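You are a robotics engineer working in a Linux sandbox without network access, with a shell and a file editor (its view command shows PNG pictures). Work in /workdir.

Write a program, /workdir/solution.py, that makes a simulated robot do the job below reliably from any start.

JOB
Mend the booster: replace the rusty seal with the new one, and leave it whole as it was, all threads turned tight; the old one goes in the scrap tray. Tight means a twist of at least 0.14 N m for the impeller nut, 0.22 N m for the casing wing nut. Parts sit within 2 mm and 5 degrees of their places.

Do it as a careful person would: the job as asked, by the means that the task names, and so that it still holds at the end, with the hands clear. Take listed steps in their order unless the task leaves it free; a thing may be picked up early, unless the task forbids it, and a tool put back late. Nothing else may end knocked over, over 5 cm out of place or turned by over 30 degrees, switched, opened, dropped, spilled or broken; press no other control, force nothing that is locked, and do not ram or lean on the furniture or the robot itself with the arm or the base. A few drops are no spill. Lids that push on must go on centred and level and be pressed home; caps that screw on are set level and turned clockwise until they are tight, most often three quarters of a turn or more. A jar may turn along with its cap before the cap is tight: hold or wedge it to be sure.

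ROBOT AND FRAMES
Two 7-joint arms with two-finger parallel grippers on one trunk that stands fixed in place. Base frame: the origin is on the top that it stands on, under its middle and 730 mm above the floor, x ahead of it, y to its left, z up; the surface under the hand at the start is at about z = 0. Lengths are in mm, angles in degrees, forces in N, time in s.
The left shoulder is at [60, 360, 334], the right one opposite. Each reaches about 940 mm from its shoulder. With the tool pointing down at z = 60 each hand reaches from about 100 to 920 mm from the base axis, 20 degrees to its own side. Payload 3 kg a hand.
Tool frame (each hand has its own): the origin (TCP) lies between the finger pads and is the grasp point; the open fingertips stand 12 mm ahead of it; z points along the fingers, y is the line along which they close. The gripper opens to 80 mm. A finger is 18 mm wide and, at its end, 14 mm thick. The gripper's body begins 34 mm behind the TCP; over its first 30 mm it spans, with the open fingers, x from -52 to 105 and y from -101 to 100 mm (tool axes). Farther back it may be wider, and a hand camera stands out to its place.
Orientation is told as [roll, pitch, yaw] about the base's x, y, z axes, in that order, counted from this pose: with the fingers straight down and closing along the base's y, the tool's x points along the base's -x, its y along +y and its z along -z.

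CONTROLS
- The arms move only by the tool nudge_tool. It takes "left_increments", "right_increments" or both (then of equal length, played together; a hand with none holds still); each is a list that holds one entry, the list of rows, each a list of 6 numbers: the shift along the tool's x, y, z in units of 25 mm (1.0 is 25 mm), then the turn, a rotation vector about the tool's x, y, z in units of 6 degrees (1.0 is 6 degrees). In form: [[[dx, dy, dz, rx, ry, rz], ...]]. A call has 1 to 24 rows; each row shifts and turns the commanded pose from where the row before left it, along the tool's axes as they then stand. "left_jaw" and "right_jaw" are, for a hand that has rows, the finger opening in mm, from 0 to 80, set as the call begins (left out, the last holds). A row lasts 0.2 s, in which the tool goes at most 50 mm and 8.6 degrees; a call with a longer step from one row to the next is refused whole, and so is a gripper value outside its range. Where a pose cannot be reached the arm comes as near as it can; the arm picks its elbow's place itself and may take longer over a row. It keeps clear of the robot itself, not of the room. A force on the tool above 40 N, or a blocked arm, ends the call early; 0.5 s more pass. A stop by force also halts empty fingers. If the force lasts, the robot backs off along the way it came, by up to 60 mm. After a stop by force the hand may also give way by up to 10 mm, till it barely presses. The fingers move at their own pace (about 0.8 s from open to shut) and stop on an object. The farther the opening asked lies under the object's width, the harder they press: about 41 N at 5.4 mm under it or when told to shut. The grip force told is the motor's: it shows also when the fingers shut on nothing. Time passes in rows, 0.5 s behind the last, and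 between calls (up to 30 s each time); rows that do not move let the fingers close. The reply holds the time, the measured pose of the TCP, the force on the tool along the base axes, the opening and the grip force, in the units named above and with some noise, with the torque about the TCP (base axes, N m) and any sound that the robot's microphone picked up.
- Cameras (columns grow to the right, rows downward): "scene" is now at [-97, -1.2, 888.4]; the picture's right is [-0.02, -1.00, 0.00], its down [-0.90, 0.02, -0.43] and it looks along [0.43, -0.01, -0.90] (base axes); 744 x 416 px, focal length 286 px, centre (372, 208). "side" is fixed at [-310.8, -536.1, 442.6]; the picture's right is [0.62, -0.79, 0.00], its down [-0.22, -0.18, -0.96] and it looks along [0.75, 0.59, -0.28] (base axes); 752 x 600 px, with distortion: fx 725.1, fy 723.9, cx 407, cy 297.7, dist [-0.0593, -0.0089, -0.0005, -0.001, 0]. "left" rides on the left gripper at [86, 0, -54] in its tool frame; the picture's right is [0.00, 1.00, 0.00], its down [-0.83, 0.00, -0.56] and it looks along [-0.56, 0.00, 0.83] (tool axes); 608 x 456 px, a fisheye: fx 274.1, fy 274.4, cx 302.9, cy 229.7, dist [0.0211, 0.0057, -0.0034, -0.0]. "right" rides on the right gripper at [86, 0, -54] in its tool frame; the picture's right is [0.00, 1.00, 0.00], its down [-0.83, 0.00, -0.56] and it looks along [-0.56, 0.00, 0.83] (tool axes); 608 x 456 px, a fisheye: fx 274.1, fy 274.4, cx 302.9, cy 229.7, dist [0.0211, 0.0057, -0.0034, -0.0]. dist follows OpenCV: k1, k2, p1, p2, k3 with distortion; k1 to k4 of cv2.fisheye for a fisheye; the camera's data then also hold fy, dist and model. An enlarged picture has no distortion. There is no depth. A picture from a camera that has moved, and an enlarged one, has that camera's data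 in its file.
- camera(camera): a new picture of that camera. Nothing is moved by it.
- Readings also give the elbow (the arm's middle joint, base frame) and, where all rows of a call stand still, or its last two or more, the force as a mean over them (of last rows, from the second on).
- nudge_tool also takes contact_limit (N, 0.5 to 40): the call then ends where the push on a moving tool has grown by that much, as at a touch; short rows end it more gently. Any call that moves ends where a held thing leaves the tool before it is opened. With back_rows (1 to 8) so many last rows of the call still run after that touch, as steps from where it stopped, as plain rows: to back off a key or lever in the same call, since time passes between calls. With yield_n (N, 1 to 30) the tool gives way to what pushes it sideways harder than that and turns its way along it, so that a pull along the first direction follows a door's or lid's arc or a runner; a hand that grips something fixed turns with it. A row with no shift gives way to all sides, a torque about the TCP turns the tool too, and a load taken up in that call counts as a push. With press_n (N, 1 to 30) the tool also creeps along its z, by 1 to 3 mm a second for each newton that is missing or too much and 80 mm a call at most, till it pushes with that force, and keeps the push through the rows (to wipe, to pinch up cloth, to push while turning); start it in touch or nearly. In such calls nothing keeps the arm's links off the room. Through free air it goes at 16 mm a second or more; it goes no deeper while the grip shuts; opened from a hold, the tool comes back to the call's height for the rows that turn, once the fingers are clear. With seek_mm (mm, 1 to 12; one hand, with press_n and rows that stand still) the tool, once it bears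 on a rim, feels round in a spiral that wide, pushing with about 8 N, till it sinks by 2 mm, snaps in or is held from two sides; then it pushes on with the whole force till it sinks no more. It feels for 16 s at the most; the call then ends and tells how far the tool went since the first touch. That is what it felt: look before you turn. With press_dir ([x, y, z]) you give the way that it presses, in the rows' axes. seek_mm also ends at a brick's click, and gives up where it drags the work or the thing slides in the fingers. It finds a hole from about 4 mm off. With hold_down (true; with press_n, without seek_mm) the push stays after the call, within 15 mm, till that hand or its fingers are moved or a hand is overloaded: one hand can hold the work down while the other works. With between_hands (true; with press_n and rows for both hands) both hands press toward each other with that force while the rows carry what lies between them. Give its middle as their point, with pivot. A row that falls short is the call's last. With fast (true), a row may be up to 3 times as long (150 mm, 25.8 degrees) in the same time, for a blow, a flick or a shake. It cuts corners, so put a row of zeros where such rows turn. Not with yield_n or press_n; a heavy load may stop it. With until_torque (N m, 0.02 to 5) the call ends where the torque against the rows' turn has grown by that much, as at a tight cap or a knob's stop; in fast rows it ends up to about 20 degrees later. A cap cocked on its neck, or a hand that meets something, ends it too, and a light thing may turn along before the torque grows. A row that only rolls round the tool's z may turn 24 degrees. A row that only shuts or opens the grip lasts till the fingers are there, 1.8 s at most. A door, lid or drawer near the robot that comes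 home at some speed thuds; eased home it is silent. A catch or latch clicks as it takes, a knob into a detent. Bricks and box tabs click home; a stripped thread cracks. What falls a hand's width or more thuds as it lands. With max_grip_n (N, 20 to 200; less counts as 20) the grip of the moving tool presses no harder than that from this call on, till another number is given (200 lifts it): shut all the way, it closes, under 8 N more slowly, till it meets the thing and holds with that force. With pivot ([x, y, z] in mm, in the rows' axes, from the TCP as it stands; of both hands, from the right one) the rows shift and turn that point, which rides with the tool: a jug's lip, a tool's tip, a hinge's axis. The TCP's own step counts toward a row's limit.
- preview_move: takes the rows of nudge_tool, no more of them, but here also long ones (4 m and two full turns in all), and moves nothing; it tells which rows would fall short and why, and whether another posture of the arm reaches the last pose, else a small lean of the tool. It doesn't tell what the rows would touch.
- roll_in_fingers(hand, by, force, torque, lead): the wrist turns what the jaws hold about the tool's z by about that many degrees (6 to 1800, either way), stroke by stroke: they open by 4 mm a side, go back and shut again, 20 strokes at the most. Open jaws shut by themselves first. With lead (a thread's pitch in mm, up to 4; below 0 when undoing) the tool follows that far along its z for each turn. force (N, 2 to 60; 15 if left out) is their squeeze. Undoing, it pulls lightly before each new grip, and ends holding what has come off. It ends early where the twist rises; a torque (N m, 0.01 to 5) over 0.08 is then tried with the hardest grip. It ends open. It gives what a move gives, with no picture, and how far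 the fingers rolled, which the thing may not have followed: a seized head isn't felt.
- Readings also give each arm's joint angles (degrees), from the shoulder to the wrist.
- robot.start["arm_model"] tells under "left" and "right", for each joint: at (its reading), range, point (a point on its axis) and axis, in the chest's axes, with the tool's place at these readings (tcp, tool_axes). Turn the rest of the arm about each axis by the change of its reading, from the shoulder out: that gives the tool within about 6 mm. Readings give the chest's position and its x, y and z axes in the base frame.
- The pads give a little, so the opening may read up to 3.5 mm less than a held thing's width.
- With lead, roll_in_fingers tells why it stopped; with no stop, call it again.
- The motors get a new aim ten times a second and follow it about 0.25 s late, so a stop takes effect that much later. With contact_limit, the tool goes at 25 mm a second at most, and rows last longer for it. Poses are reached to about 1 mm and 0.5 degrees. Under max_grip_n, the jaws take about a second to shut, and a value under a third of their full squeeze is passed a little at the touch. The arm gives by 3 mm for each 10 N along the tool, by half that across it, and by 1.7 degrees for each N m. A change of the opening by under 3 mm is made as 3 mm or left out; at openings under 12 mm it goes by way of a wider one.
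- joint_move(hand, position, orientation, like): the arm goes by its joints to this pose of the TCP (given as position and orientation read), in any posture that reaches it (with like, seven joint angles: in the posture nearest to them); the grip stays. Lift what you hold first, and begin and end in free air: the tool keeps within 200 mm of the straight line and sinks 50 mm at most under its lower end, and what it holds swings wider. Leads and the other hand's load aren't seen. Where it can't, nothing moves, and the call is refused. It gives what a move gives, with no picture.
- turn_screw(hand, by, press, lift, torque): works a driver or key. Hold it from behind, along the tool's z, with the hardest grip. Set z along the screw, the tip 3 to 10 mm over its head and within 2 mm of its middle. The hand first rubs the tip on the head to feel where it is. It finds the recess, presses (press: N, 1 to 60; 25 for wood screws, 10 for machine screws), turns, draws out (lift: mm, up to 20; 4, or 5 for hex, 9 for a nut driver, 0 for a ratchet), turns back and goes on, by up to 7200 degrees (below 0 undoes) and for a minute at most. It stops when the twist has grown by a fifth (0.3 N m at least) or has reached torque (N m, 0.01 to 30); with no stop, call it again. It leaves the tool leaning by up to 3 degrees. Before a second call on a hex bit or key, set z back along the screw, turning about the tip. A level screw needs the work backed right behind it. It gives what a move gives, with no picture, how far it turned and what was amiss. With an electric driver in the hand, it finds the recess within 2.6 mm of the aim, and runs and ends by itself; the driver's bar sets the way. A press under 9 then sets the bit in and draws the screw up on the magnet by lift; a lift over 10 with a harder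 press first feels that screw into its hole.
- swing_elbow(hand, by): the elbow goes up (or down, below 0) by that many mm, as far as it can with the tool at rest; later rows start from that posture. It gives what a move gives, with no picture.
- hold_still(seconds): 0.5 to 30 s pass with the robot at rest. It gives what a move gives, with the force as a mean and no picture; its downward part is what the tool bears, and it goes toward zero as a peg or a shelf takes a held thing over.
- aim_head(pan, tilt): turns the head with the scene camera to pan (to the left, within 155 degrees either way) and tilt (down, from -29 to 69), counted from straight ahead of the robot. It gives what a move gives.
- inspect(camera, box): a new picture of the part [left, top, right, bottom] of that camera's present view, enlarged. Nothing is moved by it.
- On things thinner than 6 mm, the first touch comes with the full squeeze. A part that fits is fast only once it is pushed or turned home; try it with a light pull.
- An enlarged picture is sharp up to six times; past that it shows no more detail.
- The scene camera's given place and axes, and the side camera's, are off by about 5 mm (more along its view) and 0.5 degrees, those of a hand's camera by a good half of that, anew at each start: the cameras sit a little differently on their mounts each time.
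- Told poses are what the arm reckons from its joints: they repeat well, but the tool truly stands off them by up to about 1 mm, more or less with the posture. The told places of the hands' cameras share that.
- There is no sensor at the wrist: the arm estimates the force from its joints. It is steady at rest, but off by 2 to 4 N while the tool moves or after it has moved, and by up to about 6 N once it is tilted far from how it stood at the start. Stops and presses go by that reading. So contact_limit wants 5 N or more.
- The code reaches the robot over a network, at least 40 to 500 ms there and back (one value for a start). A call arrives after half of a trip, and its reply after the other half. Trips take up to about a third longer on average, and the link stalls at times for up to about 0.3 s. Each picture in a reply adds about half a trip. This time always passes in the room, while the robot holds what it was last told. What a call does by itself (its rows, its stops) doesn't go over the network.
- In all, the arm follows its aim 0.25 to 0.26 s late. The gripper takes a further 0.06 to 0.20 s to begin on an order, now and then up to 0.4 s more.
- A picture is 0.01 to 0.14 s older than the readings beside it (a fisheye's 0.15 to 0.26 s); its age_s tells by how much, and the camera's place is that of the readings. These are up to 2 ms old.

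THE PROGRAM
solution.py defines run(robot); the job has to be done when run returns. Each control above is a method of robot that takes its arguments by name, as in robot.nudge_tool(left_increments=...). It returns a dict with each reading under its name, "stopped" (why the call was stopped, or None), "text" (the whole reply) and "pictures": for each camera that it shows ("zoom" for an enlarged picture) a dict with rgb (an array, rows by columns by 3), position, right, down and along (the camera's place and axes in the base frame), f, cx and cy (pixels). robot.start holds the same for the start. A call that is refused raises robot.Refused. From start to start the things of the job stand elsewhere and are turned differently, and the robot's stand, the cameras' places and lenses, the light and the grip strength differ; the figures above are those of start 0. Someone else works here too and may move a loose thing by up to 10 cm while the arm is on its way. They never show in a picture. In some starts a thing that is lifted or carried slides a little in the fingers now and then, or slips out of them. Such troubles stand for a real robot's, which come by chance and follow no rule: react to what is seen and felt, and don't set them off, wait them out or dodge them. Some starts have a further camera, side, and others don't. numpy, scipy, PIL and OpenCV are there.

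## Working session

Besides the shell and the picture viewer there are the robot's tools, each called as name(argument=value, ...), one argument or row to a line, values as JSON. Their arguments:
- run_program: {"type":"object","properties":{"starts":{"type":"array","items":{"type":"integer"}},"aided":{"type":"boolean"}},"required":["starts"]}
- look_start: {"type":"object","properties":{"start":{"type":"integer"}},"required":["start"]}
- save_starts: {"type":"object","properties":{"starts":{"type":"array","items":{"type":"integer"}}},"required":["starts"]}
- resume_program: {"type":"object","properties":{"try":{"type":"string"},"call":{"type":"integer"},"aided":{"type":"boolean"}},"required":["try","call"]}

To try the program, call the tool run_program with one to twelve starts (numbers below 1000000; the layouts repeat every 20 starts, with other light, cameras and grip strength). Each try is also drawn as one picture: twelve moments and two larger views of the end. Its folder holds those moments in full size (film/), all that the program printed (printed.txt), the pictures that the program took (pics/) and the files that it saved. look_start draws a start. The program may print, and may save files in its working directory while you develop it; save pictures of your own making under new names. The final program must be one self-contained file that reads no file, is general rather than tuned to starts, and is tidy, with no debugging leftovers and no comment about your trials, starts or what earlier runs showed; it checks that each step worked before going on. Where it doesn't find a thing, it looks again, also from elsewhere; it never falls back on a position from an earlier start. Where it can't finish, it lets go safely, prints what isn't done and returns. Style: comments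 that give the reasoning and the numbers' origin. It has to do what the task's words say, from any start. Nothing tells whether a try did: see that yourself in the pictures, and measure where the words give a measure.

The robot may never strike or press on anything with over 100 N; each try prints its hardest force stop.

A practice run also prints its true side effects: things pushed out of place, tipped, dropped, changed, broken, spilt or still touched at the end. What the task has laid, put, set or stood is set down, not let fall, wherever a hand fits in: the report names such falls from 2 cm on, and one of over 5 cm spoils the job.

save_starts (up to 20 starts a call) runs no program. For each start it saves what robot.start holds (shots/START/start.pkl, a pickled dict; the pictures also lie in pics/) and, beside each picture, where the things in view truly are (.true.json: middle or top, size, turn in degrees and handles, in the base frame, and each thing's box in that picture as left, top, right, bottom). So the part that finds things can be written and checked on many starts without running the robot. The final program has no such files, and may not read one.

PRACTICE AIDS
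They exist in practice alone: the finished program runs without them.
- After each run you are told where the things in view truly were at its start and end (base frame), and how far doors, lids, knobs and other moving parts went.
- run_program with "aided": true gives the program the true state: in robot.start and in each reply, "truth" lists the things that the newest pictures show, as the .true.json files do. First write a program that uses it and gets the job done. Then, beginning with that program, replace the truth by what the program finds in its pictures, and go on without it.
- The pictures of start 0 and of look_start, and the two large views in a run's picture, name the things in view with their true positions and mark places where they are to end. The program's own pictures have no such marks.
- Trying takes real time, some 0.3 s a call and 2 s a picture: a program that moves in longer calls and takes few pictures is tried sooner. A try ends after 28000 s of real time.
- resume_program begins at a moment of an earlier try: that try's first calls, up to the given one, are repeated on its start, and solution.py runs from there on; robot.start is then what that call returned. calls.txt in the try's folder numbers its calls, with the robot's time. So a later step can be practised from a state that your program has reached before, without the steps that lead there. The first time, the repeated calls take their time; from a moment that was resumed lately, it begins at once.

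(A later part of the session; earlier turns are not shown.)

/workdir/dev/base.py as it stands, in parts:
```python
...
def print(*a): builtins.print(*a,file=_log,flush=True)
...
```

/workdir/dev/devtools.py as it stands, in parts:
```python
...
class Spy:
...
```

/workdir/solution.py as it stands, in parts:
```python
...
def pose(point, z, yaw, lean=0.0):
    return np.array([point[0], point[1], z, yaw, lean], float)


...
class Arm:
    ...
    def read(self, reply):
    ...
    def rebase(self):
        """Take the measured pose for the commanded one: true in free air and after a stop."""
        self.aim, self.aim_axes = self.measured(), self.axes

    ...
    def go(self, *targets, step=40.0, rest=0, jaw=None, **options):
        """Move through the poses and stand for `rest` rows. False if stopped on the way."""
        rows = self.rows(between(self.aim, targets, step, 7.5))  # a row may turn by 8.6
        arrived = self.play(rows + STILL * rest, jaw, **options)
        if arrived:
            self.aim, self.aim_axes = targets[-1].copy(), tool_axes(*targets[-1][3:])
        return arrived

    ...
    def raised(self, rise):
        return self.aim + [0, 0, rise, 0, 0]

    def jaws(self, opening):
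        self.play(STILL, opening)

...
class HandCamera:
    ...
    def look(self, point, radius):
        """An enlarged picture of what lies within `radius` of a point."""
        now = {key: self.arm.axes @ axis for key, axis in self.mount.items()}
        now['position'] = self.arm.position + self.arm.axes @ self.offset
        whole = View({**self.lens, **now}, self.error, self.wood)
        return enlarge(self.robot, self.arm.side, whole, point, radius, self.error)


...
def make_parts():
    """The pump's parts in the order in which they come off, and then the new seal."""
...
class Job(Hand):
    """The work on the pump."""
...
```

```bash
cd /workdir && cat src/80_job.py; cat dev/mk.sh dev/spyjob.py dev/t11.py dev/devtools.py
```

```text
# ------------------------------------------------------------------ the job

class Job(Hand):
    """The work on the pump."""

    # -- getting to know the bench

    def survey(self):
        """With both arms out of the way, the head camera shows roughly where everything is."""
        left, bench = Arm(self.robot, 'left'), self.bench
        left.go(pose(left.aim, max(left.aim[2], 400), 0), pose((480, 440), 540, 0))
        self.arm.go(pose(self.arm.aim, max(self.arm.aim[2], 400), 0), pose((520, -400), 480, 0), jaw=80)
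        self.robot.aim_head(pan=0, tilt=64)
        head = View(self.robot.camera(camera='scene')['pictures']['scene'])
        head.learn_wood()
        bench.pump, bench.leaflet, bench.tray = spot_pump(head)[1], spot_leaflet(head)[1], spot_tray(head)[1]
        return head

    def measure_pump(self):
        """Views all round the pump give its place and the hand camera's mounting error together."""
        bench, views = self.bench, []
        self.arm.go(pose(bench.pump, 400, 45), pose(bench.pump, 260, 90), rest=1)
        self.camera.learn_wood()
        view = self.camera.look(bench.pump[:3] + [0, 0, 135], 100)
        starts = [upright(bench.pump, 0, yaw) for yaw in range(-12, 13, 3)]
        rough = search(view, closed_pump(), starts, grid(35, 1), 1.0)[0][1]
        for shift, z, yaw in (((0, 0), 178, 90), ((0, 0), 178, 0), ((0, 0), 178, 180),
                              ((0, 55), 190, 90), ((-45, -15), 215, 90), ((45, -15), 215, 90)):
            if not self.arm.go(pose(rough[:2] + shift, z, yaw), rest=1):
                raise Trouble(f'the arm was stopped over the pump ({self.arm.stop})')
            views.append(self.camera.look(rough[:3] + [0, 0, 137], 85))
        self.camera.error, pump, shares = calibrate(views, closed_pump(), rough)
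        if np.median(shares) < SEEN:
            raise Trouble("the pump couldn't be measured")
        # The head camera's error shifts all that it saw alike.
        for where in (bench.leaflet, bench.tray):
            where[:2] += pump[:2] - bench.pump[:2]
        bench.pump = pump
        for part in bench.parts[:-1]:
            part.where = self.seat(part)

    def seat(self, part):
        pump = self.bench.pump
        return upright(pump[:3] + spin(pump[3]) @ [0, part.side, 0], part.seat, pump[3])

    def work_yaw(self, part):
        """The studs must pass beside the hand's body; with the casing, the camera must see both lugs."""
        return self.bench.pump[3] + (0 if part.radius > 40 else 90)

    # -- taking apart

    def is_fast(self):
        """A light pull. The arm gives some 2 mm for 10 N, so on a threaded nut the hand stays behind."""
        before = self.arm.position[2]
        self.arm.twirl((2, 0, 3.5), (1, 0, 0))
        return self.arm.position[2] - before < 2.2

    def regrip(self, nut, target):
        """Open, roll the hand to the target's yaw, and come round the nut again."""
        arm = self.arm
        turn, rise = target[3] - arm.aim[3], target[2] - arm.aim[2]
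        over = nut.height + FINGERTIP + 4 - nut.grip if nut.period == 180 else 0  # to pass the wings
        shift = arm.rows([pose(target, arm.aim[2], arm.aim[3])])
        arm.aim[:2], arm.aim_axes = target[:2], tool_axes(arm.aim[3])
        if not arm.twirl((1, 0, 0), (2, 0, rise + over), (math.ceil(abs(turn) / 23), turn, 0), (3, 0, -over),
                         jaw=nut.jaw, lead_in=shift):
            raise Trouble(f'the fingers were stopped at the {nut.name} ({arm.stop})')
        arm.trim(0.6)
        arm.raise_elbow()

    def unscrew(self, nut):
        arm, seat = self.arm, self.seat(nut)
        self.travel(pose(seat, nut.seat + nut.grip + 45, 90), jaw=nut.jaw)
        where = self.sight(nut, seat, 2, nut.period / 2)
        if where is None:
            raise Trouble(f"the {nut.name} isn't on its thread")
        nut.where = upright(seat, nut.seat, where[3])
        # Half a turn brings wings and flats back as they stood. The first stroke is as long as it
        # takes for all the later ones to lie in the middle of the wrist's range.
        middle = arm.middle_yaw(seat)
        start = pose(seat, nut.seat + nut.grip, middle - 30 + wrap(where[3] - middle + 30, nut.period))
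        arm.go(backed(start, 30))
        if not self.grasp(nut, start):
            raise Trouble(f"the {nut.name} couldn't be gripped")
        for stroke in range(1, 25):  # each thread has some six turns
            turn = middle + 90 - arm.aim[3]
            arm.twirl(SHUT, (math.ceil(turn / 23), turn, nut.pitch * turn / 360), jaw=0)
            if stroke > 8 and not self.is_fast():
                return
            # The nut lags in the fingers, so it climbs by less than half a pitch for each stroke.
            self.regrip(nut, pose(seat, start[2] + 0.4 * nut.pitch * stroke, middle - 90))
        self.release(seat)
        raise Trouble(f"the {nut.name} doesn't come off")

    def pull_off(self, part):
        """Lift a part off the shaft or the studs."""
        arm, seat = self.arm, self.seat(part)
        target = pose(seat, part.seat + part.grip, self.work_yaw(part))
        self.travel(pose(seat, max(SHAFT_TOP, part.seat + part.height) + 30, target[3]), jaw=part.jaw)
        if self.sight(part, seat, 2, 0) is None:
            raise Trouble(f"the {part.name} isn't on its seat")
        if not self.grasp(part, target):
            raise Trouble(f"the {part.name} couldn't be gripped")
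        if not arm.go(arm.raised(STUD_TOP + 3 - part.seat), step=4):
            raise Trouble(f"the {part.name} doesn't come off")

    def scrap(self):
        """Stand the held seal on the tray's floor, 4 over the bench."""
        self.hover(self.bench.tray)
        if not self.find_tray():
            raise Trouble("the scrap tray isn't to be seen")
        tray = self.bench.tray
        spots = [tray[:3] + spin(tray[3]) @ shift + [0, 0, 4] for shift in sorted(grid(16, 8), key=np.linalg.norm)]
        target = self.choose((self.bring(spot, yaw) for spot in spots for yaw in self.yaws(spot)), self.held.jaw)
        if target is None:
            raise Trouble('the hand has no room at the scrap tray')
        self.set_down(upright(target[:3] + spin(target[3]) @ self.hold[:3], 4), target[3])

    def strip(self):
        for part in self.bench.parts[:-1]:
            if part.name != 'rusty seal':
                self.reserve(part)
            if part.pitch:
                self.unscrew(part)
            else:
                self.pull_off(part)
            self.travel(aloft(self.arm.aim))
            self.see_held()
            if part.name == 'rusty seal':
                self.scrap()
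            else:
                self.park()


    # -- putting together

    def present(self, part, yaw):
        """Fetch a part and hold it squarely, 4 over the shaft or stud that it is to go on."""
        over = self.seat(part)
        over[2] = (STUD_TOP if part.side else SHAFT_TOP) + 4
        for _ in range(4):
            self.take(part)
            if part.radius > 40:  # the casing has to face as it did
                yaw = self.yaws(over, over[3] - self.hold[3], 360)[0]
            self.travel(self.bring(over + [0, 0, 8, 0, 0, 0], yaw))
            where, share = self.see_held()
            slide = where[:3] - self.carried()[:3]
            if share >= SEEN and np.abs(slide).max() < 1.5 and math.hypot(*where[4:]) < 3:
                self.arm.settle(self.bring(over, yaw))
                return
            self.park()
        raise Trouble(f"the {part.name} won't stay square in the fingers")

    def lower(self, depth):
        """Slide the held part down to that height of its foot. Returns how far short it stops."""
        arm = self.arm
        target = arm.raised(depth - self.carried()[2])
        if target[2] > arm.aim[2] - 8 or arm.go(target + [0, 0, 5, 0, 0], step=1.5, contact_limit=7):
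            arm.go(target - [0, 0, 3, 0, 0], step=1, contact_limit=6)
        return self.carried()[2] - depth

    def put_on(self, part):
        self.present(part, self.work_yaw(part))
        short = self.lower(part.seat)
        log('SHORT', part.name, short)
        self.release(self.seat(part))

    def fit_seal(self, part):
        arm = self.arm
        self.present(part, self.work_yaw(part))
        short = self.lower(part.seat + 8)
        log('SHORT', part.name, short)
        self.release(self.seat(part))

#!/bin/bash
cd /workdir; cat src/*.py dev/devtools.py dev/spyjob.py $1 > solution.py; python3 -m py_compile solution.py && python3 -m pyflakes solution.py 2>/dev/null | head


# dev: log every fit against the truth, and fall back on the truth
TN = {'left wing nut': 'casing wing nut', 'right wing nut': 'casing wing nut', 'casing': 'blue booster casing', 'impeller nut': 'impeller nut',
      'impeller': 'closed pump impeller', 'spacer': 'white seal spacer', 'rusty seal': 'rusty seal', 'new seal': 'new seal'}
SPY = None; CHEAT = False
def true_where(part, near, seen=True):
    ts = (SPY.seen if seen else SPY.truth).get(TN[part.name], [])
    if not ts: return None
    t = min(ts, key=lambda t: gap(t['centre'], near))
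    yaw = t["yaw"] + (0 if "wing" in part.name else 90)
    c = np.array(t['centre'], float)
    if part.name == 'casing': c += spin(yaw) @ [11.3, 0, 0]
    return np.array([c[0], c[1], t['foot_top_z'][0], yaw, t.get('tilt', 0), 0])
def note_fit(kind, part, where, share, guess):
    t = true_where(part, guess)
    SPY.pics[-1].update(kind=kind, part=part.name, where=list(map(float, where)), guess=list(map(float, guess)), share=share, true=None if t is None else t.tolist(), error=list(map(float, JOB.camera.error)), wood=None if JOB.camera.wood is None else list(map(float, JOB.camera.wood)))
    json.dump(SPY.pics, open('pics.json', 'w'))
    log('FIT', kind, part.name, where, 'share %.2f' % share, 'guess', np.round(where - guess, 1), 'true', t)
    return t
_fit = fit
def fit(view, part, guess, reach, turn=0.0, *a, **k):
    where, share = _fit(view, part, guess, reach, turn, *a, **k)
    t = note_fit('fit%d' % reach, part, where, share, guess)
    if CHEAT and t is not None and gap(t, guess) < reach + 3:
        bad = gap(t, where) > 2.5 or (part.period and abs(wrap(t[3] - where[3], part.period)) > 8)
        if bad or share < SEEN: log('CHEAT', 'bad' if bad else 'share')
        if bad: where = upright(t, guess[2], guess[3] + wrap(t[3] - guess[3], 360 if part.name == 'casing' else part.period) if part.period else guess[3])
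        share = 1
    return where, share
_see_held = Hand.see_held
def see_held(self):
    where, share = _see_held(self)
    note_fit('held', self.held, where, share, self.carried())
    return where, share
Hand.see_held = see_held
_is_bare = Hand.is_bare
def is_bare(self, spot, radius):
    r = _is_bare(self, spot, radius); SPY.pics[-1].update(kind='bare', where=list(map(float, spot)), radius=radius); json.dump(SPY.pics, open('pics.json', 'w')); log('BARE', spot, r); return r
Hand.is_bare = is_bare
def dev_job(robot):
    global SPY, JOB
    SPY = Spy(robot); JOB = Job(SPY, make_parts()); return JOB
def save_state(job, name='state.pkl'):
    pickle.dump(dict(error=job.camera.error, wood=job.camera.wood, lens=job.camera.lens, mount=job.camera.mount, offset=job.camera.offset, pump=job.bench.pump, tray=job.bench.tray, leaflet=job.bench.leaflet,
                     parts=[(p.where, p.home) for p in job.bench.parts], aim=job.arm.aim, n=SPY.n), open(name, 'wb'))
    log('STATE', name, SPY.n)
SEEN = 0.35
def run(robot):
    job = dev_job(robot)
    try:
        head = job.survey()
        log('survey', job.bench.pump, job.bench.leaflet, job.bench.tray)
        job.measure_pump()
        log('pump', job.bench.pump, job.camera.error, SPY.truth['blue booster casing'][0]['centre'])
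        job.bench.parts[-1].where = upright(SPY.truth['new seal'][0]['centre'])
        job.find(job.bench.parts[-1])
        job.strip()
        job.travel(pose(job.bench.pump, TRAVEL, 90))
        save_state(job)
        job.fit_seal(job.bench.parts[-1])
        job.camera.look(job.bench.pump[:3] + [0, 0, 100], 60)
    except Trouble as t:
        print('TROUBLE', t); log('TROUBLE', t)


# ---- development only
import builtins, json, pickle
_log = open('log.txt', 'w')
def log(*a):
    builtins.print(*[np.round(x, 2) if isinstance(x, (np.ndarray, float)) else x for x in a], file=_log, flush=True)
np.set_printoptions(suppress=True, linewidth=200)
def extra(rep):
    return ' | '.join(l for l in rep['text'].split('\n') if not l.startswith(('time_s','left_','right_','chest ','head pan','left joints','right joints','stops so far','stopped in','hardest press')))
class Spy:
    def __init__(s, robot):
        s.r = robot; s.start = robot.start; s.Refused = robot.Refused; s.n = 0; s.truth = {}; s.note(robot.start); s.pics = []
    def note(s, rep):
        seen = {}
        for t in rep.get('truth', []) or []: seen.setdefault(t['name'], []).append(t)
        s.truth.update(seen); s.seen = seen
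    def __getattr__(s, name):
        def call(**kw):
            s.n += 1
            rep = getattr(s.r, name)(**kw)
            if rep.get('pictures'):
                s.note(rep)
                log('  #%d %s %s' % (s.n, name, kw.get('camera')))
                s.pics.append({'n': s.n, 'tag': getattr(Spy, 'tag', ''), 'truth': rep.get('truth'), 'cam': kw.get('camera'), 'box': kw.get('box'),
                               'read': {k: v for k, v in rep.items() if k.startswith(('left_', 'right_'))},
                               'pic': [{k: (np.asarray(v).tolist() if k != 'model' else v) for k, v in p.items() if k != 'rgb'} for p in rep['pictures'].values()][0]})
                json.dump(s.pics, open('pics.json', 'w'))
            elif name == 'preview_move':
                log('  #%d preview' % s.n, rep['text'][:300].replace('\n', ' | '))
            else:
                h = 'left' if 'left_increments' in kw or kw.get('hand') == 'left' else 'right'
                o = {k: v for k, v in kw.items() if 'incr' not in k}
                log('  #%d t%.0f' % (s.n, rep['time_s']), name[:5], h[0], len(kw.get(h + '_increments', [[]])[0]), ' '.join('%s=%s' % (k.replace(h + '_', ''), v) for k, v in o.items()), rep[h + '_position'], rep[h + '_orientation'], 'F', rep[h + '_ft_force'], 'Mz', rep[h + '_moment'][2], 'op', rep[h + '_opening'], 'q', [round(q) for q in rep[h + '_joint angles']], 'el', [round(q) for q in rep[h + '_elbow']], (rep["stopped"] or "")[14:].replace("the force on the tool changed by as much as was asked","TOUCH").replace("the commanded pose","cmd").replace(" (right hand)","")[:150], extra(rep)[:250])
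            return rep
        return call
```

```bash
cd /workdir && ls runs runs/016_start0 | head -60; tail -30 runs/016_start0/calls.txt; cat dev/off.py dev/t12.py; tail -40 runs/016_start0/log.txt | cut -c1-260
```

```text
runs:
002_start9
003_start9
004_start9
005_start19
005_start9
006_start9
007_start9
008_start9
009_start9
010_start0
010_start11
010_start12
010_start14
010_start15
010_start16
010_start18
010_start3
010_start4
010_start7
011_start0
011_start4
011_start9
012_start0
012_start13
012_start4
012_start9
013_start0
013_start13
013_start4
013_start9
014_start0
014_start13
014_start15
014_start4
014_start9
015_start15
015_start18
016_start0
016_start13
016_start15
016_start4
016_start9

runs/016_start0:
calls.txt
film
film.png
log.txt
pics
pics.json
printed.txt
solution.py
state.pkl
287 670.1 s nudge_tool
288 672.2 s nudge_tool
289 673.5 s nudge_tool
290 675.6 s nudge_tool
291 682.1 s nudge_tool
292 684.9 s nudge_tool
293 687.1 s nudge_tool
294 690.1 s nudge_tool
295 691.6 s nudge_tool
296 693.1 s nudge_tool
297 693.5 s preview_move
298 696.2 s nudge_tool
299 699.2 s nudge_tool
300 699.6 s inspect
301 700.2 s preview_move
302 703.5 s nudge_tool
303 703.9 s inspect
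304 706.0 s nudge_tool
305 708.0 s nudge_tool
306 709.3 s nudge_tool
307 712.0 s nudge_tool
308 716.0 s nudge_tool
309 716.4 s inspect
310 718.0 s nudge_tool
311 719.3 s nudge_tool
312 720.6 s nudge_tool
313 724.6 s nudge_tool
314 725.8 s nudge_tool
315 727.3 s nudge_tool
316 727.8 s inspect
# offline helpers
import sys,json,glob,os,math,numpy as np,cv2
src=''.join(open(f).read() for f in sorted(glob.glob('/workdir/src/*.py')))
exec(compile(src,'src','exec'),globals())
np.set_printoptions(suppress=True,linewidth=200,precision=2)
def loadpic(f):
    d=json.load(open(f[:-4]+'.json'));d['rgb']=cv2.imread(f)[:,:,::-1].copy();return d
def runpics(run):
    meta=json.load(open(f'/workdir/runs/{run}/pics.json'))
    fs=[f for f in sorted(glob.glob(f'/workdir/runs/{run}/pics/*.png'),key=lambda f:int(os.path.basename(f).split('_')[0])) if not os.path.basename(f).startswith('000')]
    assert len(fs)>=len(meta),(len(fs),len(meta))
    for m,f in zip(meta,fs[len(fs)-len(meta):]):
        m['file']=f
    return meta
def pic(m):
    d=dict(m['pic']);d['rgb']=cv2.imread(m['file'])[:,:,::-1].copy();return d
def tru(m,name): return [t for t in (m['truth'] or []) if name in t['name']]
def draw(view,strokes,half=None,out=600,weights=None):
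    mid,n=view.outline(strokes)
    c=(mid.min(0)+mid.max(0))/2;half=half or (mid.max(0)-mid.min(0)).max()*0.62
    k=out/(2*half);M=np.array([[k,0,-k*(c[0]-half)],[0,k,-k*(c[1]-half)]])
    im=cv2.warpAffine(view.rgb.astype(np.uint8)[:,:,::-1].copy(),M,(out,out),flags=cv2.INTER_CUBIC)
    for i,p in enumerate(mid@M[:,:2].T+M[:,2]):
        cv2.circle(im,(int(p[0]*16),int(p[1]*16)),20,(0,255,0) if weights is None or weights[i]>0 else (0,0,255),-1,cv2.LINE_AA,4)
    return im
def sheet(ims,n,out='/tmp/m1.png',labels=None):
    H=max(i.shape[0] for i in ims);W=max(i.shape[1] for i in ims);R=(len(ims)+n-1)//n
    M=np.zeros((R*H,n*W,3),np.uint8)
    for k,i in enumerate(ims):
        y,x=k//n*H,k%n*W;M[y:y+i.shape[0],x:x+i.shape[1]]=i
        if labels: cv2.putText(M,str(labels[k]),(x+3,y+14),0,0.5,(0,255,255),1)
    cv2.imwrite(out,M)
def tune(obs,build,p,reach=0.4):
    """obs: [(view,where)], build(p)->strokes"""
    p=np.array(p,float)
    for it in range(2):
        ms=[match(v,placed(build(p),w),max(reach*v.scale(w[:3]),1.5)) for v,w in obs]
        p0=p.copy()
        p=least_squares(lambda q:np.concatenate([(q-p0)*2]+[misfit(v,placed(build(q),w),m) for (v,w),m in zip(obs,ms)]),p,loss='soft_l1',f_scale=.5).x
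    return p,np.mean([(m[2]>0).mean() for m in ms])
def T0(s):
    d={}
    for t in json.load(open(f'/workdir/shots/{s%20}/pics/000_scene.true.json'))['things']: d.setdefault(t['name'],t)
    return d
def fits(pattern,part,kinds=None):
    out=[]
    for d in sorted(glob.glob('/workdir/runs/'+pattern)):
        if not os.path.exists(d+'/pics.json'): continue
        for m in runpics(os.path.basename(d)):
            if part in m.get('part','-') and (part!='impeller' or m['part']==part) and (kinds is None or m['kind'] in kinds):
                m['run']=os.path.basename(d);out.append(m)
    return out
def vw(m): return View(pic(m),np.array(m['error']),np.array(m['wood']))
def hough(obs,rs,zs,arc=180,top=12):
    from scipy.ndimage import maximum_filter
    A=np.zeros((len(rs),len(zs)))
    for v,w in obs:
        f=bearing(w,v.place)-w[3]
        for i,r in enumerate(rs):
            S=np.array([placed(circle(r,z,count=48,arc=(f-arc,f+arc)),w) for z in zs])
            mid,n=v.outline(S);a,b=v.contrast(mid,n,1.0);A[i]+=(a/(a+15)-.5*b/(b+15)).mean(1)
    A/=len(obs);pk=np.argwhere((A==maximum_filter(A,5)))
    pk=sorted(pk,key=lambda p:-A[tuple(p)])[:top]
    print(' '.join('(%.2f,%.2f)%.2f'%(rs[i],zs[j],A[i,j]) for i,j in pk))
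def run(robot):
    job = dev_job(robot); A = job.arm
    def swing(by=200):
        r = SPY.swing_elbow(hand='right', by=by); A.read(r)
    job.survey(); P = job.bench.pump
    A.go(pose(P, 400, 45), pose(P, 215, 90)); swing(); swing()
    for yaw in (0, 180, 90):
        A.go(pose(P, 180, yaw))
    for k in range(3):
        A.twirl((8, 180 if k else 90, 0)); A.twirl((8, -180, 0))
    swing()
    for p in ((420, -255), (380, -330), (500, -330), (330, -200)):
        A.go(aloft(A.aim), pose(p, 215, A.middle_yaw(p))); A.go(pose(p, 40, A.aim[3])); A.go(aloft(A.aim)); A.go(pose(P, 215, 90))
    swing()
    A.go(pose((200, -100), 215, 90)); A.go(pose(P, 215, 90)); swing(); swing(-60); swing(30)
  #283 inspect right
BARE [ 525. -420.    0.] True
  #284 t666 nudge r 24 jaw=42.0 [364.6, 181.1, 125.2] [0.0, -25.1, -134.9] F [-0.3, -0.8, 1.7] Mz 0.05 op 42.0 q [42, 44, 22, 86, -8, 77, -160] el [244, -155, 510]  
  #285 t668 nudge r 3 jaw=42.0 [344.7, 161.5, 64.9] [0.0, -25.1, -135.0] F [-0.7, -1.6, 1.8] Mz -0.02 op 42.0 q [42, 45, 20, 94, -8, 68, -160] el [246, -152, 504]  
  #286 inspect right
FIT fit4 new seal [329.25 146.34   0.     0.     0.     0.  ] share 0.87 guess [-0.5 -0.1  0.   0.   0.   0. ] true [329. 146.   0.  56.   0.   0.]
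  #287 t670 nudge r 5  [334.1, 151.3, 34.0] [0.0, -25.1, -134.9] F [0.5, -0.6, 3.0] Mz -0.02 op 42.0 q [42, 46, 20, 97, -9, 64, -159] el [249, -149, 497]  
  #288 t672 nudge r 6 contact_limit=8 [329.7, 145.8, 19.0] [0.0, -25.1, -134.9] F [0.3, -0.5, 4.1] Mz -0.03 op 42.0 q [42, 47, 20, 98, -10, 62, -159] el [251, -148, 493]  
  #289 t674 nudge r 1 jaw=0.0 [329.4, 145.9, 19.2] [0.0, -25.1, -134.9] F [0.2, -1.1, 3.4] Mz -0.08 op 26.7 q [42, 47, 20, 98, -10, 62, -159] el [251, -148, 493]  
  #290 t676 nudge r 6  [393.2, 210.5, 215.4] [-0.1, -25.1, -134.9] F [-0.1, -1.9, 1.2] Mz -0.05 op 26.7 q [44, 46, 21, 68, -8, 93, -161] el [240, -143, 500]  
  #291 t682 nudge r 24  [543.1, -509.0, 217.0] [0.3, -24.9, 100.3] F [-1.6, 0.2, 2.0] Mz -0.1 op 26.7 q [1, 10, -25, 123, 27, 65, -140] el [190, -393, 632]  
  #292 t685 nudge r 6  [528.5, -431.3, 43.1] [0.1, -24.9, 99.8] F [-1.0, 1.4, 2.3] Mz -0.07 op 26.7 q [4, 27, -17, 131, 47, 44, -152] el [274, -370, 580]  
  #293 t687 nudge r 7 contact_limit=8 [525.2, -420.2, 26.1] [0.2, -24.9, 99.8] F [-1.0, -1.3, 2.1] Mz 0.04 op 26.7 q [4, 29, -15, 131, 49, 42, -153] el [283, -367, 573]  
  #294 t690 nudge r 10 contact_limit=6 [525.6, -420.0, 19.3] [0.1, -24.9, 99.8] F [-0.7, -0.4, 3.1] Mz 0.05 op 26.7 q [3, 30, -14, 130, 50, 42, -154] el [287, -368, 568]  10: TOUCH; cmd now lies on the row's line, as far along as the tool got 
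  #295 t692 nudge r 1 jaw=42.0 [525.6, -419.9, 19.3] [0.1, -24.9, 99.8] F [-0.8, -0.2, 2.6] Mz 0.03 op 41.7 q [3, 30, -14, 130, 50, 42, -154] el [287, -367, 568]  
  #296 t693 nudge r 3  [527.0, -432.4, 46.6] [0.1, -24.9, 99.8] F [0.0, 0.5, 1.0] Mz 0.02 op 41.7 q [3, 26, -16, 131, 46, 44, -151] el [271, -372, 583]  
  #297 preview every row is in reach
  #298 t696 nudge r 5  [541.8, -508.8, 213.7] [0.1, -24.9, 99.8] F [-1.6, -0.9, 2.6] Mz -0.13 op 41.7 q [0, 10, -24, 124, 27, 64, -140] el [189, -394, 632]  
  #299 t699 nudge r 7  [526.5, -420.5, 214.4] [-0.4, -0.1, 120.3] F [-0.3, -1.1, 1.8] Mz 0.0 op 41.7 q [10, -3, -17, 142, -1, 41, -127] el [124, -374, 654]  
  #300 inspect right
FIT fit15 new seal [ 525.22 -420.53    0.   -125.26    0.      0.  ] share 0.87 guess [-0.4 -0.3  0.   0.   0.   0. ] true [ 525. -420.    0.  -69.    0.    0.]
  #301 preview every row is in reach
  #302 t704 nudge r 11 jaw=42.0 [524.9, -420.3, 64.7] [-0.1, -0.3, 85.0] F [-0.2, -1.0, 1.3] Mz -0.03 op 41.7 q [8, 19, -13, 142, 14, 19, -102] el [240, -354, 607]  
  #303 inspect right
FIT fit4 new seal [ 525.42 -420.52    0.   -125.26    0.      0.  ] share 0.82 guess [0.2 0.  0.  0.  0.  0. ] true [ 525. -420.    0.  -69.    0.    0.]
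  #304 t706 nudge r 5  [525.3, -420.6, 31.0] [-0.1, -0.3, 85.0] F [-0.5, -2.5, 2.2] Mz 0.12 op 41.7 q [5, 25, -10, 141, 16, 15, -105] el [266, -356, 587]  
  #305 t708 nudge r 6 contact_limit=8 [525.1, -420.8, 15.0] [-0.1, -0.3, 85.0] F [-0.1, -1.5, 2.3] Mz 0.07 op 41.7 q [4, 27, -8, 140, 17, 13, -105] el [278, -358, 577]  
  #306 t709 nudge r 1 jaw=0.0 [525.3, -420.8, 15.0] [-0.1, -0.3, 85.0] F [-1.0, -1.1, 5.0] Mz 0.07 op 26.7 q [4, 27, -8, 140, 17, 13, -105] el [278, -358, 577]  
  #307 t712 nudge r 5  [525.9, -420.2, 214.7] [-0.1, -0.2, 85.0] F [-1.8, -0.8, 1.4] Mz 0.07 op 26.7 q [10, -3, -17, 142, -1, 42, -92] el [124, -374, 654]  
  #308 t716 nudge r 16  [303.4, 39.3, 156.3] [-0.2, -0.4, 90.2] F [-0.2, -0.1, 2.2] Mz 0.0 op 26.7 q [36, 4, 22, 144, -3, 32, -30] el [122, -276, 644]  
  #309 inspect right
FIT held new seal [ 303.43   41.02  140.2  -120.06    1.78    0.  ] share 0.82 guess [ 0.   1.4 -1.1  0.   1.8  0. ] true [303.  39. 141. -64.   0.   0.]
  #310 t718 nudge r 2  [304.4, 40.1, 147.2] [-0.2, -0.4, 90.2] F [-0.5, -1.2, 3.4] Mz -0.07 op 26.7 q [37, 6, 22, 144, -4, 30, -29] el [129, -271, 641]  
  #311 t719 nudge r 2  [304.5, 40.1, 147.3] [-0.2, -0.4, 90.2] F [-0.6, -1.2, 3.4] Mz -0.05 op 26.7 q [36, 6, 22, 144, -4, 30, -29] el [129, -271, 641]  
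  #312 t721 nudge r 2  [305.5, 38.9, 148.2] [-0.2, -0.4, 90.2] F [-0.7, -1.2, 1.7] Mz -0.11 op 26.7 q [36, 6, 22, 144, -4, 31, -29] el [128, -272, 641]  
  #313 t725 nudge r 24 contact_limit=7 [305.3, 39.8, 128.4] [-0.2, -0.4, 90.2] F [-1.3, -0.7, 1.5] Mz 0.13 op 26.7 q [37, 9, 21, 144, -7, 28, -27] el [142, -262, 635]  16: TOUCH; cmd now lies on the row's line, as far along as the tool got 
SHORT new seal 23.4
  #314 t726 nudge r 1 jaw=42.0 [305.6, 40.1, 129.8] [-0.2, -0.4, 90.2] F [-2.0, -1.1, 2.1] Mz 0.11 op 41.7 q [37, 9, 21, 144, -6, 28, -27] el [141, -263, 635]  
  #315 t727 nudge r 3  [305.0, 39.2, 159.5] [-0.2, -0.4, 90.1] F [0.0, -1.4, -0.3] Mz -0.05 op 41.7 q [36, 4, 22, 144, -3, 32, -30] el [120, -278, 644]  
  #316 inspect right
```

View /workdir/start0/pics/000_scene.png

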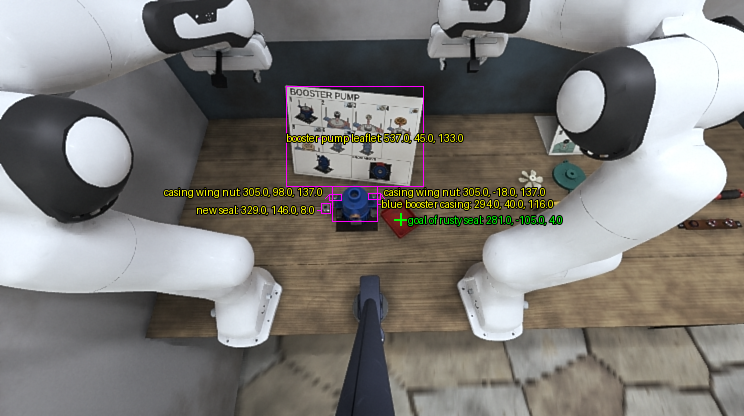

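```bash
cd /workdir && cat > dev/mk.sh <<'EOF'
#!/bin/bash
# mk.sh test.py [state.pkl]
cd /workdir
{ cat src/*.py dev/devtools.py dev/spyjob.py
if [ -n "$2" ]; then python3 - "$2" <<'PY'
import sys,pickle,base64,zlib,numpy as np
s=pickle.load(open(sys.argv[1],'rb'))
s['lens']=dict(s['lens']); s['lens']['rgb']=np.zeros(np.asarray(s['lens']['rgb']).shape,np.uint8)
print('STATE = %r'%base64.b64encode(zlib.compress(pickle.dumps(s))).decode())
PY
fi
cat $1; } > solution.py; python3 -m py_compile solution.py && python3 -m pyflakes solution.py 2>/dev/null | head
EOF
cat >> dev/spyjob.py <<'EOF'
def load_job(robot):
    global SPY, JOB
    import base64, zlib
    s = pickle.loads(zlib.decompress(base64.b64decode(STATE)))
    SPY = Spy(robot)
    SPY.start = dict(robot.start, arm_model={'right': {'point': [[60, -360, 0]]}, 'left': {'point': [[60, 360, 0]]}}, pictures={'right': s['lens']})
    JOB = job = Job(SPY, make_parts())
    c = job.camera; c.error, c.wood, c.mount, c.offset = s['error'], s['wood'], s['mount'], s['offset']
    b = job.bench; b.pump, b.tray, b.leaflet = s['pump'], s['tray'], s['leaflet']
    for p, (w, h) in zip(b.parts, s['parts']): p.where, p.home = w, h
    if s.get('held') is not None: job.held, job.hold = b.parts[s['held']], s['hold']
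    for k, v in s.get('more', {}).items(): setattr(job, k, v)
    job.arm.aim = s['aim'].copy(); job.arm.rebase()
    return job
EOF
python3 - <<'EOF'
import sys; sys.path.insert(0,'/workdir/dev')
from ed import *
print(open('/workdir/dev/ed.py').read())
import pickle
s=pickle.load(open('/workdir/runs/016_start0/state.pkl','rb'))
print({k:v for k,v in s.items() if k not in('lens',)})
EOF
grep -n "rusty" -A12 runs/016_start0/log.txt | sed -n 1,30p | cut -c1-200
cat > dev/t13.py <<'EOF'
def run(robot):
    job = load_job(robot); A = job.arm
    job.camera.look(job.bench.pump[:3] + [0, 0, 125], 45)
    A.go(pose((305, 40), 136, 90), step=2, rest=2)
    for z in np.arange(134, 101, -1.5):
        A.go(pose((305, 40), z, 90), rest=3)
        if A.stop or A.force[2] > 32: break
        if int(z) in (128, 122, 116, 110): job.camera.look(job.bench.pump[:3] + [0, 0, z - 8], 45)
    job.camera.look(job.bench.pump[:3] + [0, 0, 100], 45)
    A.jaws(42)
    A.go(A.raised(35))
    job.camera.look(job.bench.pump[:3] + [0, 0, 100], 45)
EOF
dev/mk.sh dev/t13.py runs/016_start0/state.pkl
```

```text
J='/workdir/src/80_job.py';H='/workdir/src/70_hand.py';P='/workdir/src/40_parts.py';A='/workdir/src/20_arm.py';V='/workdir/src/30_vision.py';B='/workdir/src/60_bench.py';C='/workdir/src/50_coarse.py'
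def sub(f,a,b):
    s=open(f).read();assert s.count(a)==1,(f,a,s.count(a));open(f,'w').write(s.replace(a,b))
def cut(f,a,b,new):
    s=open(f).read();i=s.index(a);j=s.index(b,i) if b else len(s);open(f,'w').write(s[:i]+new+s[j:])

{'error': array([ 1.20949736, -0.67975227,  4.77028397, -0.47521281,  0.51550863,
        0.20522112]), 'wood': array([0.42936063, 0.18817753, 4.7996736 ], dtype=float32), 'mount': {'right': array([-1.e-03,  1.e+00,  6.e-04]), 'down': array([-8.266e-01, -6.000e-04, -5.628e-01]), 'along': array([-0.5628, -0.001 ,  0.8266])}, 'offset': array([ 85.6,   0. , -55. ]), 'pump': array([3.05215960e+02, 4.01888996e+01, 0.00000000e+00, 1.29244151e-02,
       0.00000000e+00, 0.00000000e+00]), 'tray': array([ 280.21596001, -101.81110036,    0.        ,   30.        ,
          0.        ,    0.        ]), 'leaflet': array([444.21596001,  54.18889964,   0.        ,  -8.        ,
         0.        ,   0.        ]), 'parts': [(array([ 419.39258629, -254.75493609,    0.        ,   59.69421237,
          0.        ,    0.        ]), array([ 420., -255.,   14.,   60.,    0.])), (array([ 359.83758046, -195.13579877,    0.        ,   39.95688724,
          0.        ,    0.        ]), array([ 360., -195.,   14.,   40.,    0.])), (array([ 525.85773607, -300.527891  ,    0.        ,   59.71274988,
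          0.        ,    0.        ]), array([ 525., -300.,   62.,   60.,    0.])), (array([ 390.55730176, -329.75250273,    0.        ,  -39.82482437,
          0.        ,    0.        ]), array([ 390. , -330. ,   14.5,   20. ,    0. ])), (array([165.10460846, -44.42973781,   0.        ,  30.01257535,
         0.        ,   0.        ]), array([165. , -45. ,  14.5, 120. ,   0. ])), (array([ 435.75188783, -390.4221491 ,    0.        ,  -50.18567931,
          0.        ,    0.        ]), array([ 435., -390.,   14.,   40.,    0.])), (array([ 2.80700000e+02, -1.01511100e+02,  4.00000000e+00,  1.27498821e-02,
        0.00000000e+00,  0.00000000e+00]), None), (array([329.85007298, 146.41548703,   0.        ,   0.        ,
         0.        ,   0.        ]), None)], 'aim': array([304.306384  ,  40.43555986, 214.88      ,  90.        ,
         0.        ]), 'n': 275}
276:FIT fit2 rusty seal [304.71  40.08  82.     0.01   0.     0.  ] share 0.56 guess [-0.5 -0.1  0.   0.   0.   0. ] true [305.  40.  82.   0.   0.   0.]
277-  #255 t615 nudge r 5  [304.5, 40.2, 117.7] [0.0, 0.2, 90.0] F [-0.4, -0.8, 2.7] Mz 0.09 op 42.0 q [33, 11, 24, 143, -10, 27, -24] el [154, -259, 630]  
278-  #256 t616 nudge r 2  [305.3, 40.0, 117.7] [0.0, 0.2, 90.0] F [-0.8, -0.5, 2.6] Mz 0.08 op 42.0 q [33, 11, 24, 143, -10, 27, -24] el [154, -259, 630]  
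279-  #257 t618 nudge r 2  [305.4, 40.0, 118.8] [0.0, 0.2, 90.0] F [-0.3, -0.9, 1.7] Mz 0.04 op 42.0 q [33, 11, 24, 143, -10, 27, -24] el [153, -259, 630]  
280-  #258 t620 nudge r 6 contact_limit=8 [305.1, 40.1, 101.9] [-0.1, 0.1, 90.0] F [-0.2, -1.1, 2.0] Mz 0.09 op 42.0 q [34, 14, 23, 143, -13, 25, -22] el [165, -251, 623]  
281-  #259 t621 nudge r 1 jaw=0.0 [305.2, 40.0, 102.0] [-0.1, 0.1, 90.0] F [0.1, -1.0, 1.9] Mz 0.09 op 27.0 q [34, 14, 23, 143, -13, 25, -22] el [165, -251, 623]  
282-  #260 t625 nudge r 14  [305.5, 40.6, 157.6] [-0.1, 0.2, 90.0] F [-0.3, -1.3, -0.5] Mz 0.02 op 27.0 q [32, 5, 27, 143, -4, 33, -28] el [125, -277, 643]  
283-  #261 t626 nudge r 2  [304.4, 40.0, 215.0] [0.0, 0.2, 90.0] F [0.2, 0.9, -0.5] Mz -0.08 op 27.0 q [32, -4, 27, 142, 2, 42, -33] el [85, -300, 654]  
284-  #262 t627 nudge r 2  [304.7, 40.2, 214.8] [-0.1, 0.2, 90.0] F [0.2, 0.7, -0.6] Mz -0.08 op 27.0 q [32, -4, 27, 142, 2, 42, -33] el [86, -300, 654]  
285-  #263 inspect right
286:FIT held rusty seal [304.48  41.54 194.33   0.01   0.52   0.  ] share 0.73 guess [-0.2  1.2 -0.5  0.   0.5  0. ] true [304.  40. 195.   0.   0.   0.]
287-  #264 preview every row is in reach
288-  #265 t630 nudge r 6  [284.7, -112.0, 215.2] [-0.1, 0.2, 90.0] F [-0.9, 0.2, 0.7] Mz 0.09 op 27.0 q [32, -28, 18, 165, 12, 43, -51] el [-21, -382, 650]  
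289-  #266 inspect right
290-  #267 preview every row is in reach
291-  #268 t634 nudge r 7  [280.6, -101.7, 49.4] [0.0, 0.1, 90.0] F [-0.3, -1.5, 3.1] Mz -0.03 op 27.0 q [31, 10, 13, 164, -23, 6, -24] el [168, -275, 630]  
292-  #269 t636 nudge r 7 contact_limit=8 [280.6, -102.2, 30.4] [-0.1, 0.2, 90.0] F [-1.4, -0.4, 2.8] Mz 0.06 op 27.0 q [38, 15, 4, 163, -29, 3, -19] el [184, -256, 618]  
293-  #270 t639 nudge r 10 contact_limit=6 [280.7, -101.7, 23.8] [0.0, 0.2, 90.0] F [-0.8, 0.0, 2.0] Mz 0.08 op 27.0 q [40, 17, 2, 162, -30, 2, -18] el [188, -249, 613]  10: TOUCH; cmd now lies on the
294-  #271 t640 nudge r 1 jaw=42.0 [280.8, -101.7, 23.8] [-0.1, 0.2, 90.0] F [-0.4, 0.1, 2.2] Mz 0.06 op 42.0 q [40, 17, 2, 162, -30, 2, -18] el [188, -249, 613]  
295-  #272 t642 nudge r 3  [280.7, -101.8, 53.7] [-0.1, 0.2, 90.0] F [0.3, -1.3, -0.5] Mz -0.17 op 42.0 q [29, 9, 15, 164, -22, 7, -25] el [164, -279, 633]  
296-  #273 t644 nudge r 5  [280.1, -101.2, 214.7] [-0.1, 0.1, 90.1] F [-0.2, -1.3, 1.1] Mz -0.03 op 42.0 q [27, -28, 25, 164, 17, 43, -53] el [-31, -367, 648]  
297-  #274 t645 swing r 0 hand=right by=200 [280.4, -101.0, 215.6] [-0.1, 0.2, 90.0] F [0.4, -1.3, 1.6] Mz 0.02 op 42.0 q [42, -26, 9, 164, 6, 42, -44] el [1, -395, 653]  right hand out of reach, appr
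298-  #275 t647 nudge r 5  [303.7, 40.6, 214.8] [0.0, 0.2, 90.0] F [0.6, -1.7, 1.4] Mz -0.04 op 42.0 q [42, -3, 16, 142, 1, 42, -32] el [89, -302, 654]  
```

resume_program(
  try="016_start0",
  call=312,
  aided=true,
)

```text
start 0: the program ran to its end; ended at 768 s after 32 calls; force stops 0; side effects: none; picture: runs/017_start0/film.png
truly, at the start (base frame, mm): new seal middle [329.0, 146.0, 8.0], turned -34.0 degrees; blue booster casing middle [294.0, 40.0, 116.0], turned -90.0 degrees; casing wing nut middle [305.0, 98.0, 137.0], turned -90.0 degrees; casing wing nut middle [305.0, -18.0, 137.0], turned -90.0 degrees; scrap tray top [281.0, -105.0, 4.0], turned 35.0 degrees; booster pump leaflet middle [537.0, 45.0, 133.0], turned -99.0 degrees
truly, at the end (base frame, mm): new seal middle [305.0, 40.0, 97.0], turned -154.0 degrees; white seal spacer middle [436.0, -390.0, 5.0], turned -140.0 degrees; closed pump impeller middle [165.0, -45.0, 6.0], turned -60.0 degrees; blue booster casing middle [519.0, -310.0, 34.0], turned -30.0 degrees; impeller nut middle [389.0, -330.0, 7.0], turned -130.0 degrees; casing wing nut middle [419.0, -255.0, 10.0], turned -124.0 degrees; casing wing nut middle [360.0, -195.0, 10.0], turned -141.0 degrees; rusty seal middle [280.0, -102.0, 12.0], turned -90.0 degrees; scrap tray top [281.0, -105.0, 4.0], turned 35.0 degrees; scrap tray middle [281.0, -105.0, 13.0], turned 35.0 degrees; booster pump leaflet middle [537.0, 45.0, 133.0], turned -99.0 degrees
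```

```bash
cd /workdir; cut -c1-150 runs/017_start0/log.txt; ls runs/017_start0/pics | tail -16
```

```text
  #1 inspect right
  #2 t724 nudge r 9  [304.8, 39.8, 135.9] [0.3, 0.1, 90.2] F [-1.5, -1.6, 2.9] Mz 0.11 op 26.7 q [37, 8, 21, 143, -5, 30, -28] el [137, -265, 637]  
  #3 t726 nudge r 4  [304.7, 39.8, 133.1] [0.3, 0.1, 90.2] F [-1.5, -1.8, 2.8] Mz 0.07 op 26.7 q [37, 8, 21, 143, -6, 29, -28] el [139, -264, 636]  
  #4 t728 nudge r 4  [304.8, 40.0, 132.2] [0.3, 0.1, 90.2] F [-1.1, -2.0, 2.5] Mz 0.05 op 26.7 q [37, 8, 21, 143, -6, 29, -28] el [140, -263, 636]  
  #5 t730 nudge r 4  [304.3, 40.2, 131.8] [0.2, 0.1, 90.2] F [1.2, -1.7, 4.3] Mz 0.08 op 26.7 q [37, 8, 21, 144, -6, 29, -27] el [140, -263, 636]  
  #6 t731 nudge r 4  [304.8, 39.9, 130.5] [0.2, 0.1, 90.1] F [0.1, -1.7, 5.5] Mz 0.11 op 26.7 q [37, 8, 21, 143, -6, 29, -27] el [141, -263, 635]  
  #7 t733 nudge r 4  [304.8, 40.1, 129.7] [0.2, 0.1, 90.1] F [0.6, -1.5, 6.2] Mz 0.1 op 26.7 q [37, 9, 21, 143, -6, 29, -27] el [142, -262, 635]  
  #8 inspect right
  #9 t735 nudge r 4  [304.6, 40.0, 128.5] [0.1, 0.1, 90.1] F [1.7, -2.4, 8.3] Mz 0.06 op 26.7 q [37, 9, 21, 143, -6, 28, -27] el [142, -262, 634]  
  #10 t737 nudge r 4  [304.8, 40.0, 127.5] [0.1, 0.1, 90.0] F [1.6, -2.5, 9.2] Mz 0.08 op 26.7 q [37, 9, 21, 143, -7, 28, -27] el [143, -261, 634]  
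  #11 t739 nudge r 4  [304.9, 40.0, 125.5] [0.1, 0.1, 90.1] F [1.5, -2.0, 9.2] Mz 0.1 op 26.7 q [37, 9, 21, 143, -7, 28, -27] el [144, -260, 633]  
  #12 t740 nudge r 4  [305.0, 40.0, 124.4] [0.1, 0.1, 90.1] F [2.0, -1.9, 9.2] Mz 0.07 op 26.7 q [37, 10, 21, 143, -7, 28, -27] el [145, -260, 633]  
  #13 inspect right
  #14 t742 nudge r 4  [305.0, 40.0, 122.7] [0.1, 0.1, 90.1] F [1.1, -1.7, 9.4] Mz 0.06 op 26.7 q [37, 10, 20, 143, -7, 28, -26] el [146, -259, 632]  
  #15 t744 nudge r 4  [305.1, 40.0, 121.5] [0.1, 0.1, 90.1] F [0.6, -2.2, 9.6] Mz 0.08 op 26.7 q [37, 10, 20, 143, -7, 28, -26] el [147, -258, 632]  
  #16 t746 nudge r 4  [304.8, 39.9, 119.8] [0.2, 0.1, 90.1] F [0.5, -1.6, 9.6] Mz 0.06 op 26.7 q [37, 10, 20, 143, -8, 27, -26] el [148, -257, 631]  
  #17 t748 nudge r 4  [304.7, 40.0, 117.9] [0.2, 0.0, 90.1] F [1.6, -1.8, 9.3] Mz 0.03 op 26.7 q [37, 11, 20, 143, -8, 27, -26] el [150, -256, 630]  
  #18 inspect right
  #19 t750 nudge r 4  [305.1, 40.0, 116.8] [0.2, 0.0, 90.1] F [1.3, -2.1, 9.1] Mz 0.05 op 26.7 q [37, 11, 20, 143, -8, 27, -26] el [150, -256, 630]  
  #20 t752 nudge r 4  [305.1, 40.0, 115.2] [0.2, 0.0, 90.1] F [1.3, -2.4, 9.1] Mz 0.02 op 26.7 q [37, 11, 20, 143, -8, 27, -26] el [152, -255, 629]  
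  #21 t753 nudge r 4  [305.1, 40.2, 114.0] [0.2, 0.0, 90.1] F [1.4, -2.7, 9.4] Mz 0.04 op 26.7 q [37, 11, 20, 143, -8, 26, -26] el [152, -254, 629]  
  #22 t755 nudge r 4  [304.8, 40.0, 112.3] [0.1, 0.1, 90.1] F [0.9, -2.7, 9.6] Mz 0.03 op 26.7 q [37, 12, 20, 143, -9, 26, -25] el [153, -253, 628]  
  #23 inspect right
  #24 t757 nudge r 4  [305.0, 40.1, 110.5] [0.1, 0.1, 90.1] F [2.2, -2.0, 8.0] Mz 0.04 op 26.7 q [37, 12, 20, 143, -9, 26, -25] el [155, -252, 628]  
  #25 t759 nudge r 4  [304.8, 40.1, 109.5] [0.1, 0.1, 90.1] F [1.4, -2.7, 9.9] Mz 0.06 op 26.7 q [38, 12, 20, 143, -9, 26, -25] el [155, -252, 627]  
  #26 t760 nudge r 4  [305.0, 40.1, 107.9] [0.1, 0.1, 90.1] F [2.4, -2.8, 9.6] Mz 0.06 op 26.7 q [38, 12, 20, 143, -9, 26, -25] el [156, -251, 626]  
  #27 t762 nudge r 4  [305.1, 40.2, 106.2] [0.2, 0.1, 90.1] F [2.5, -3.2, 10.0] Mz 0.05 op 26.7 q [38, 12, 20, 143, -9, 25, -25] el [158, -250, 626]  
  #28 t764 nudge r 4  [305.0, 40.2, 104.7] [0.1, 0.1, 90.1] F [2.6, -3.1, 10.4] Mz 0.0 op 26.7 q [38, 13, 19, 143, -10, 25, -25] el [158, -249, 625]  
  #29 inspect right
  #30 t766 nudge r 1 jaw=42.0 [304.9, 40.2, 104.6] [0.3, 0.1, 90.2] F [-0.9, -1.4, 3.9] Mz 0.0 op 41.7 q [38, 13, 20, 143, -10, 25, -25] el [159, -249
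  #31 t768 nudge r 1  [303.9, 39.5, 137.0] [0.3, 0.1, 90.2] F [0.1, -1.1, 0.5] Mz -0.03 op 41.7 q [36, 7, 22, 144, -5, 30, -28] el [136, -266, 637]  
  #32 inspect right
363_zoom.json
363_zoom.png
371_zoom.json
371_zoom.png
376_zoom.json
376_zoom.png
381_zoom.json
381_zoom.png
386_zoom.json
386_zoom.png
393_zoom.json
393_zoom.png
396_zoom.json
396_zoom.png
```

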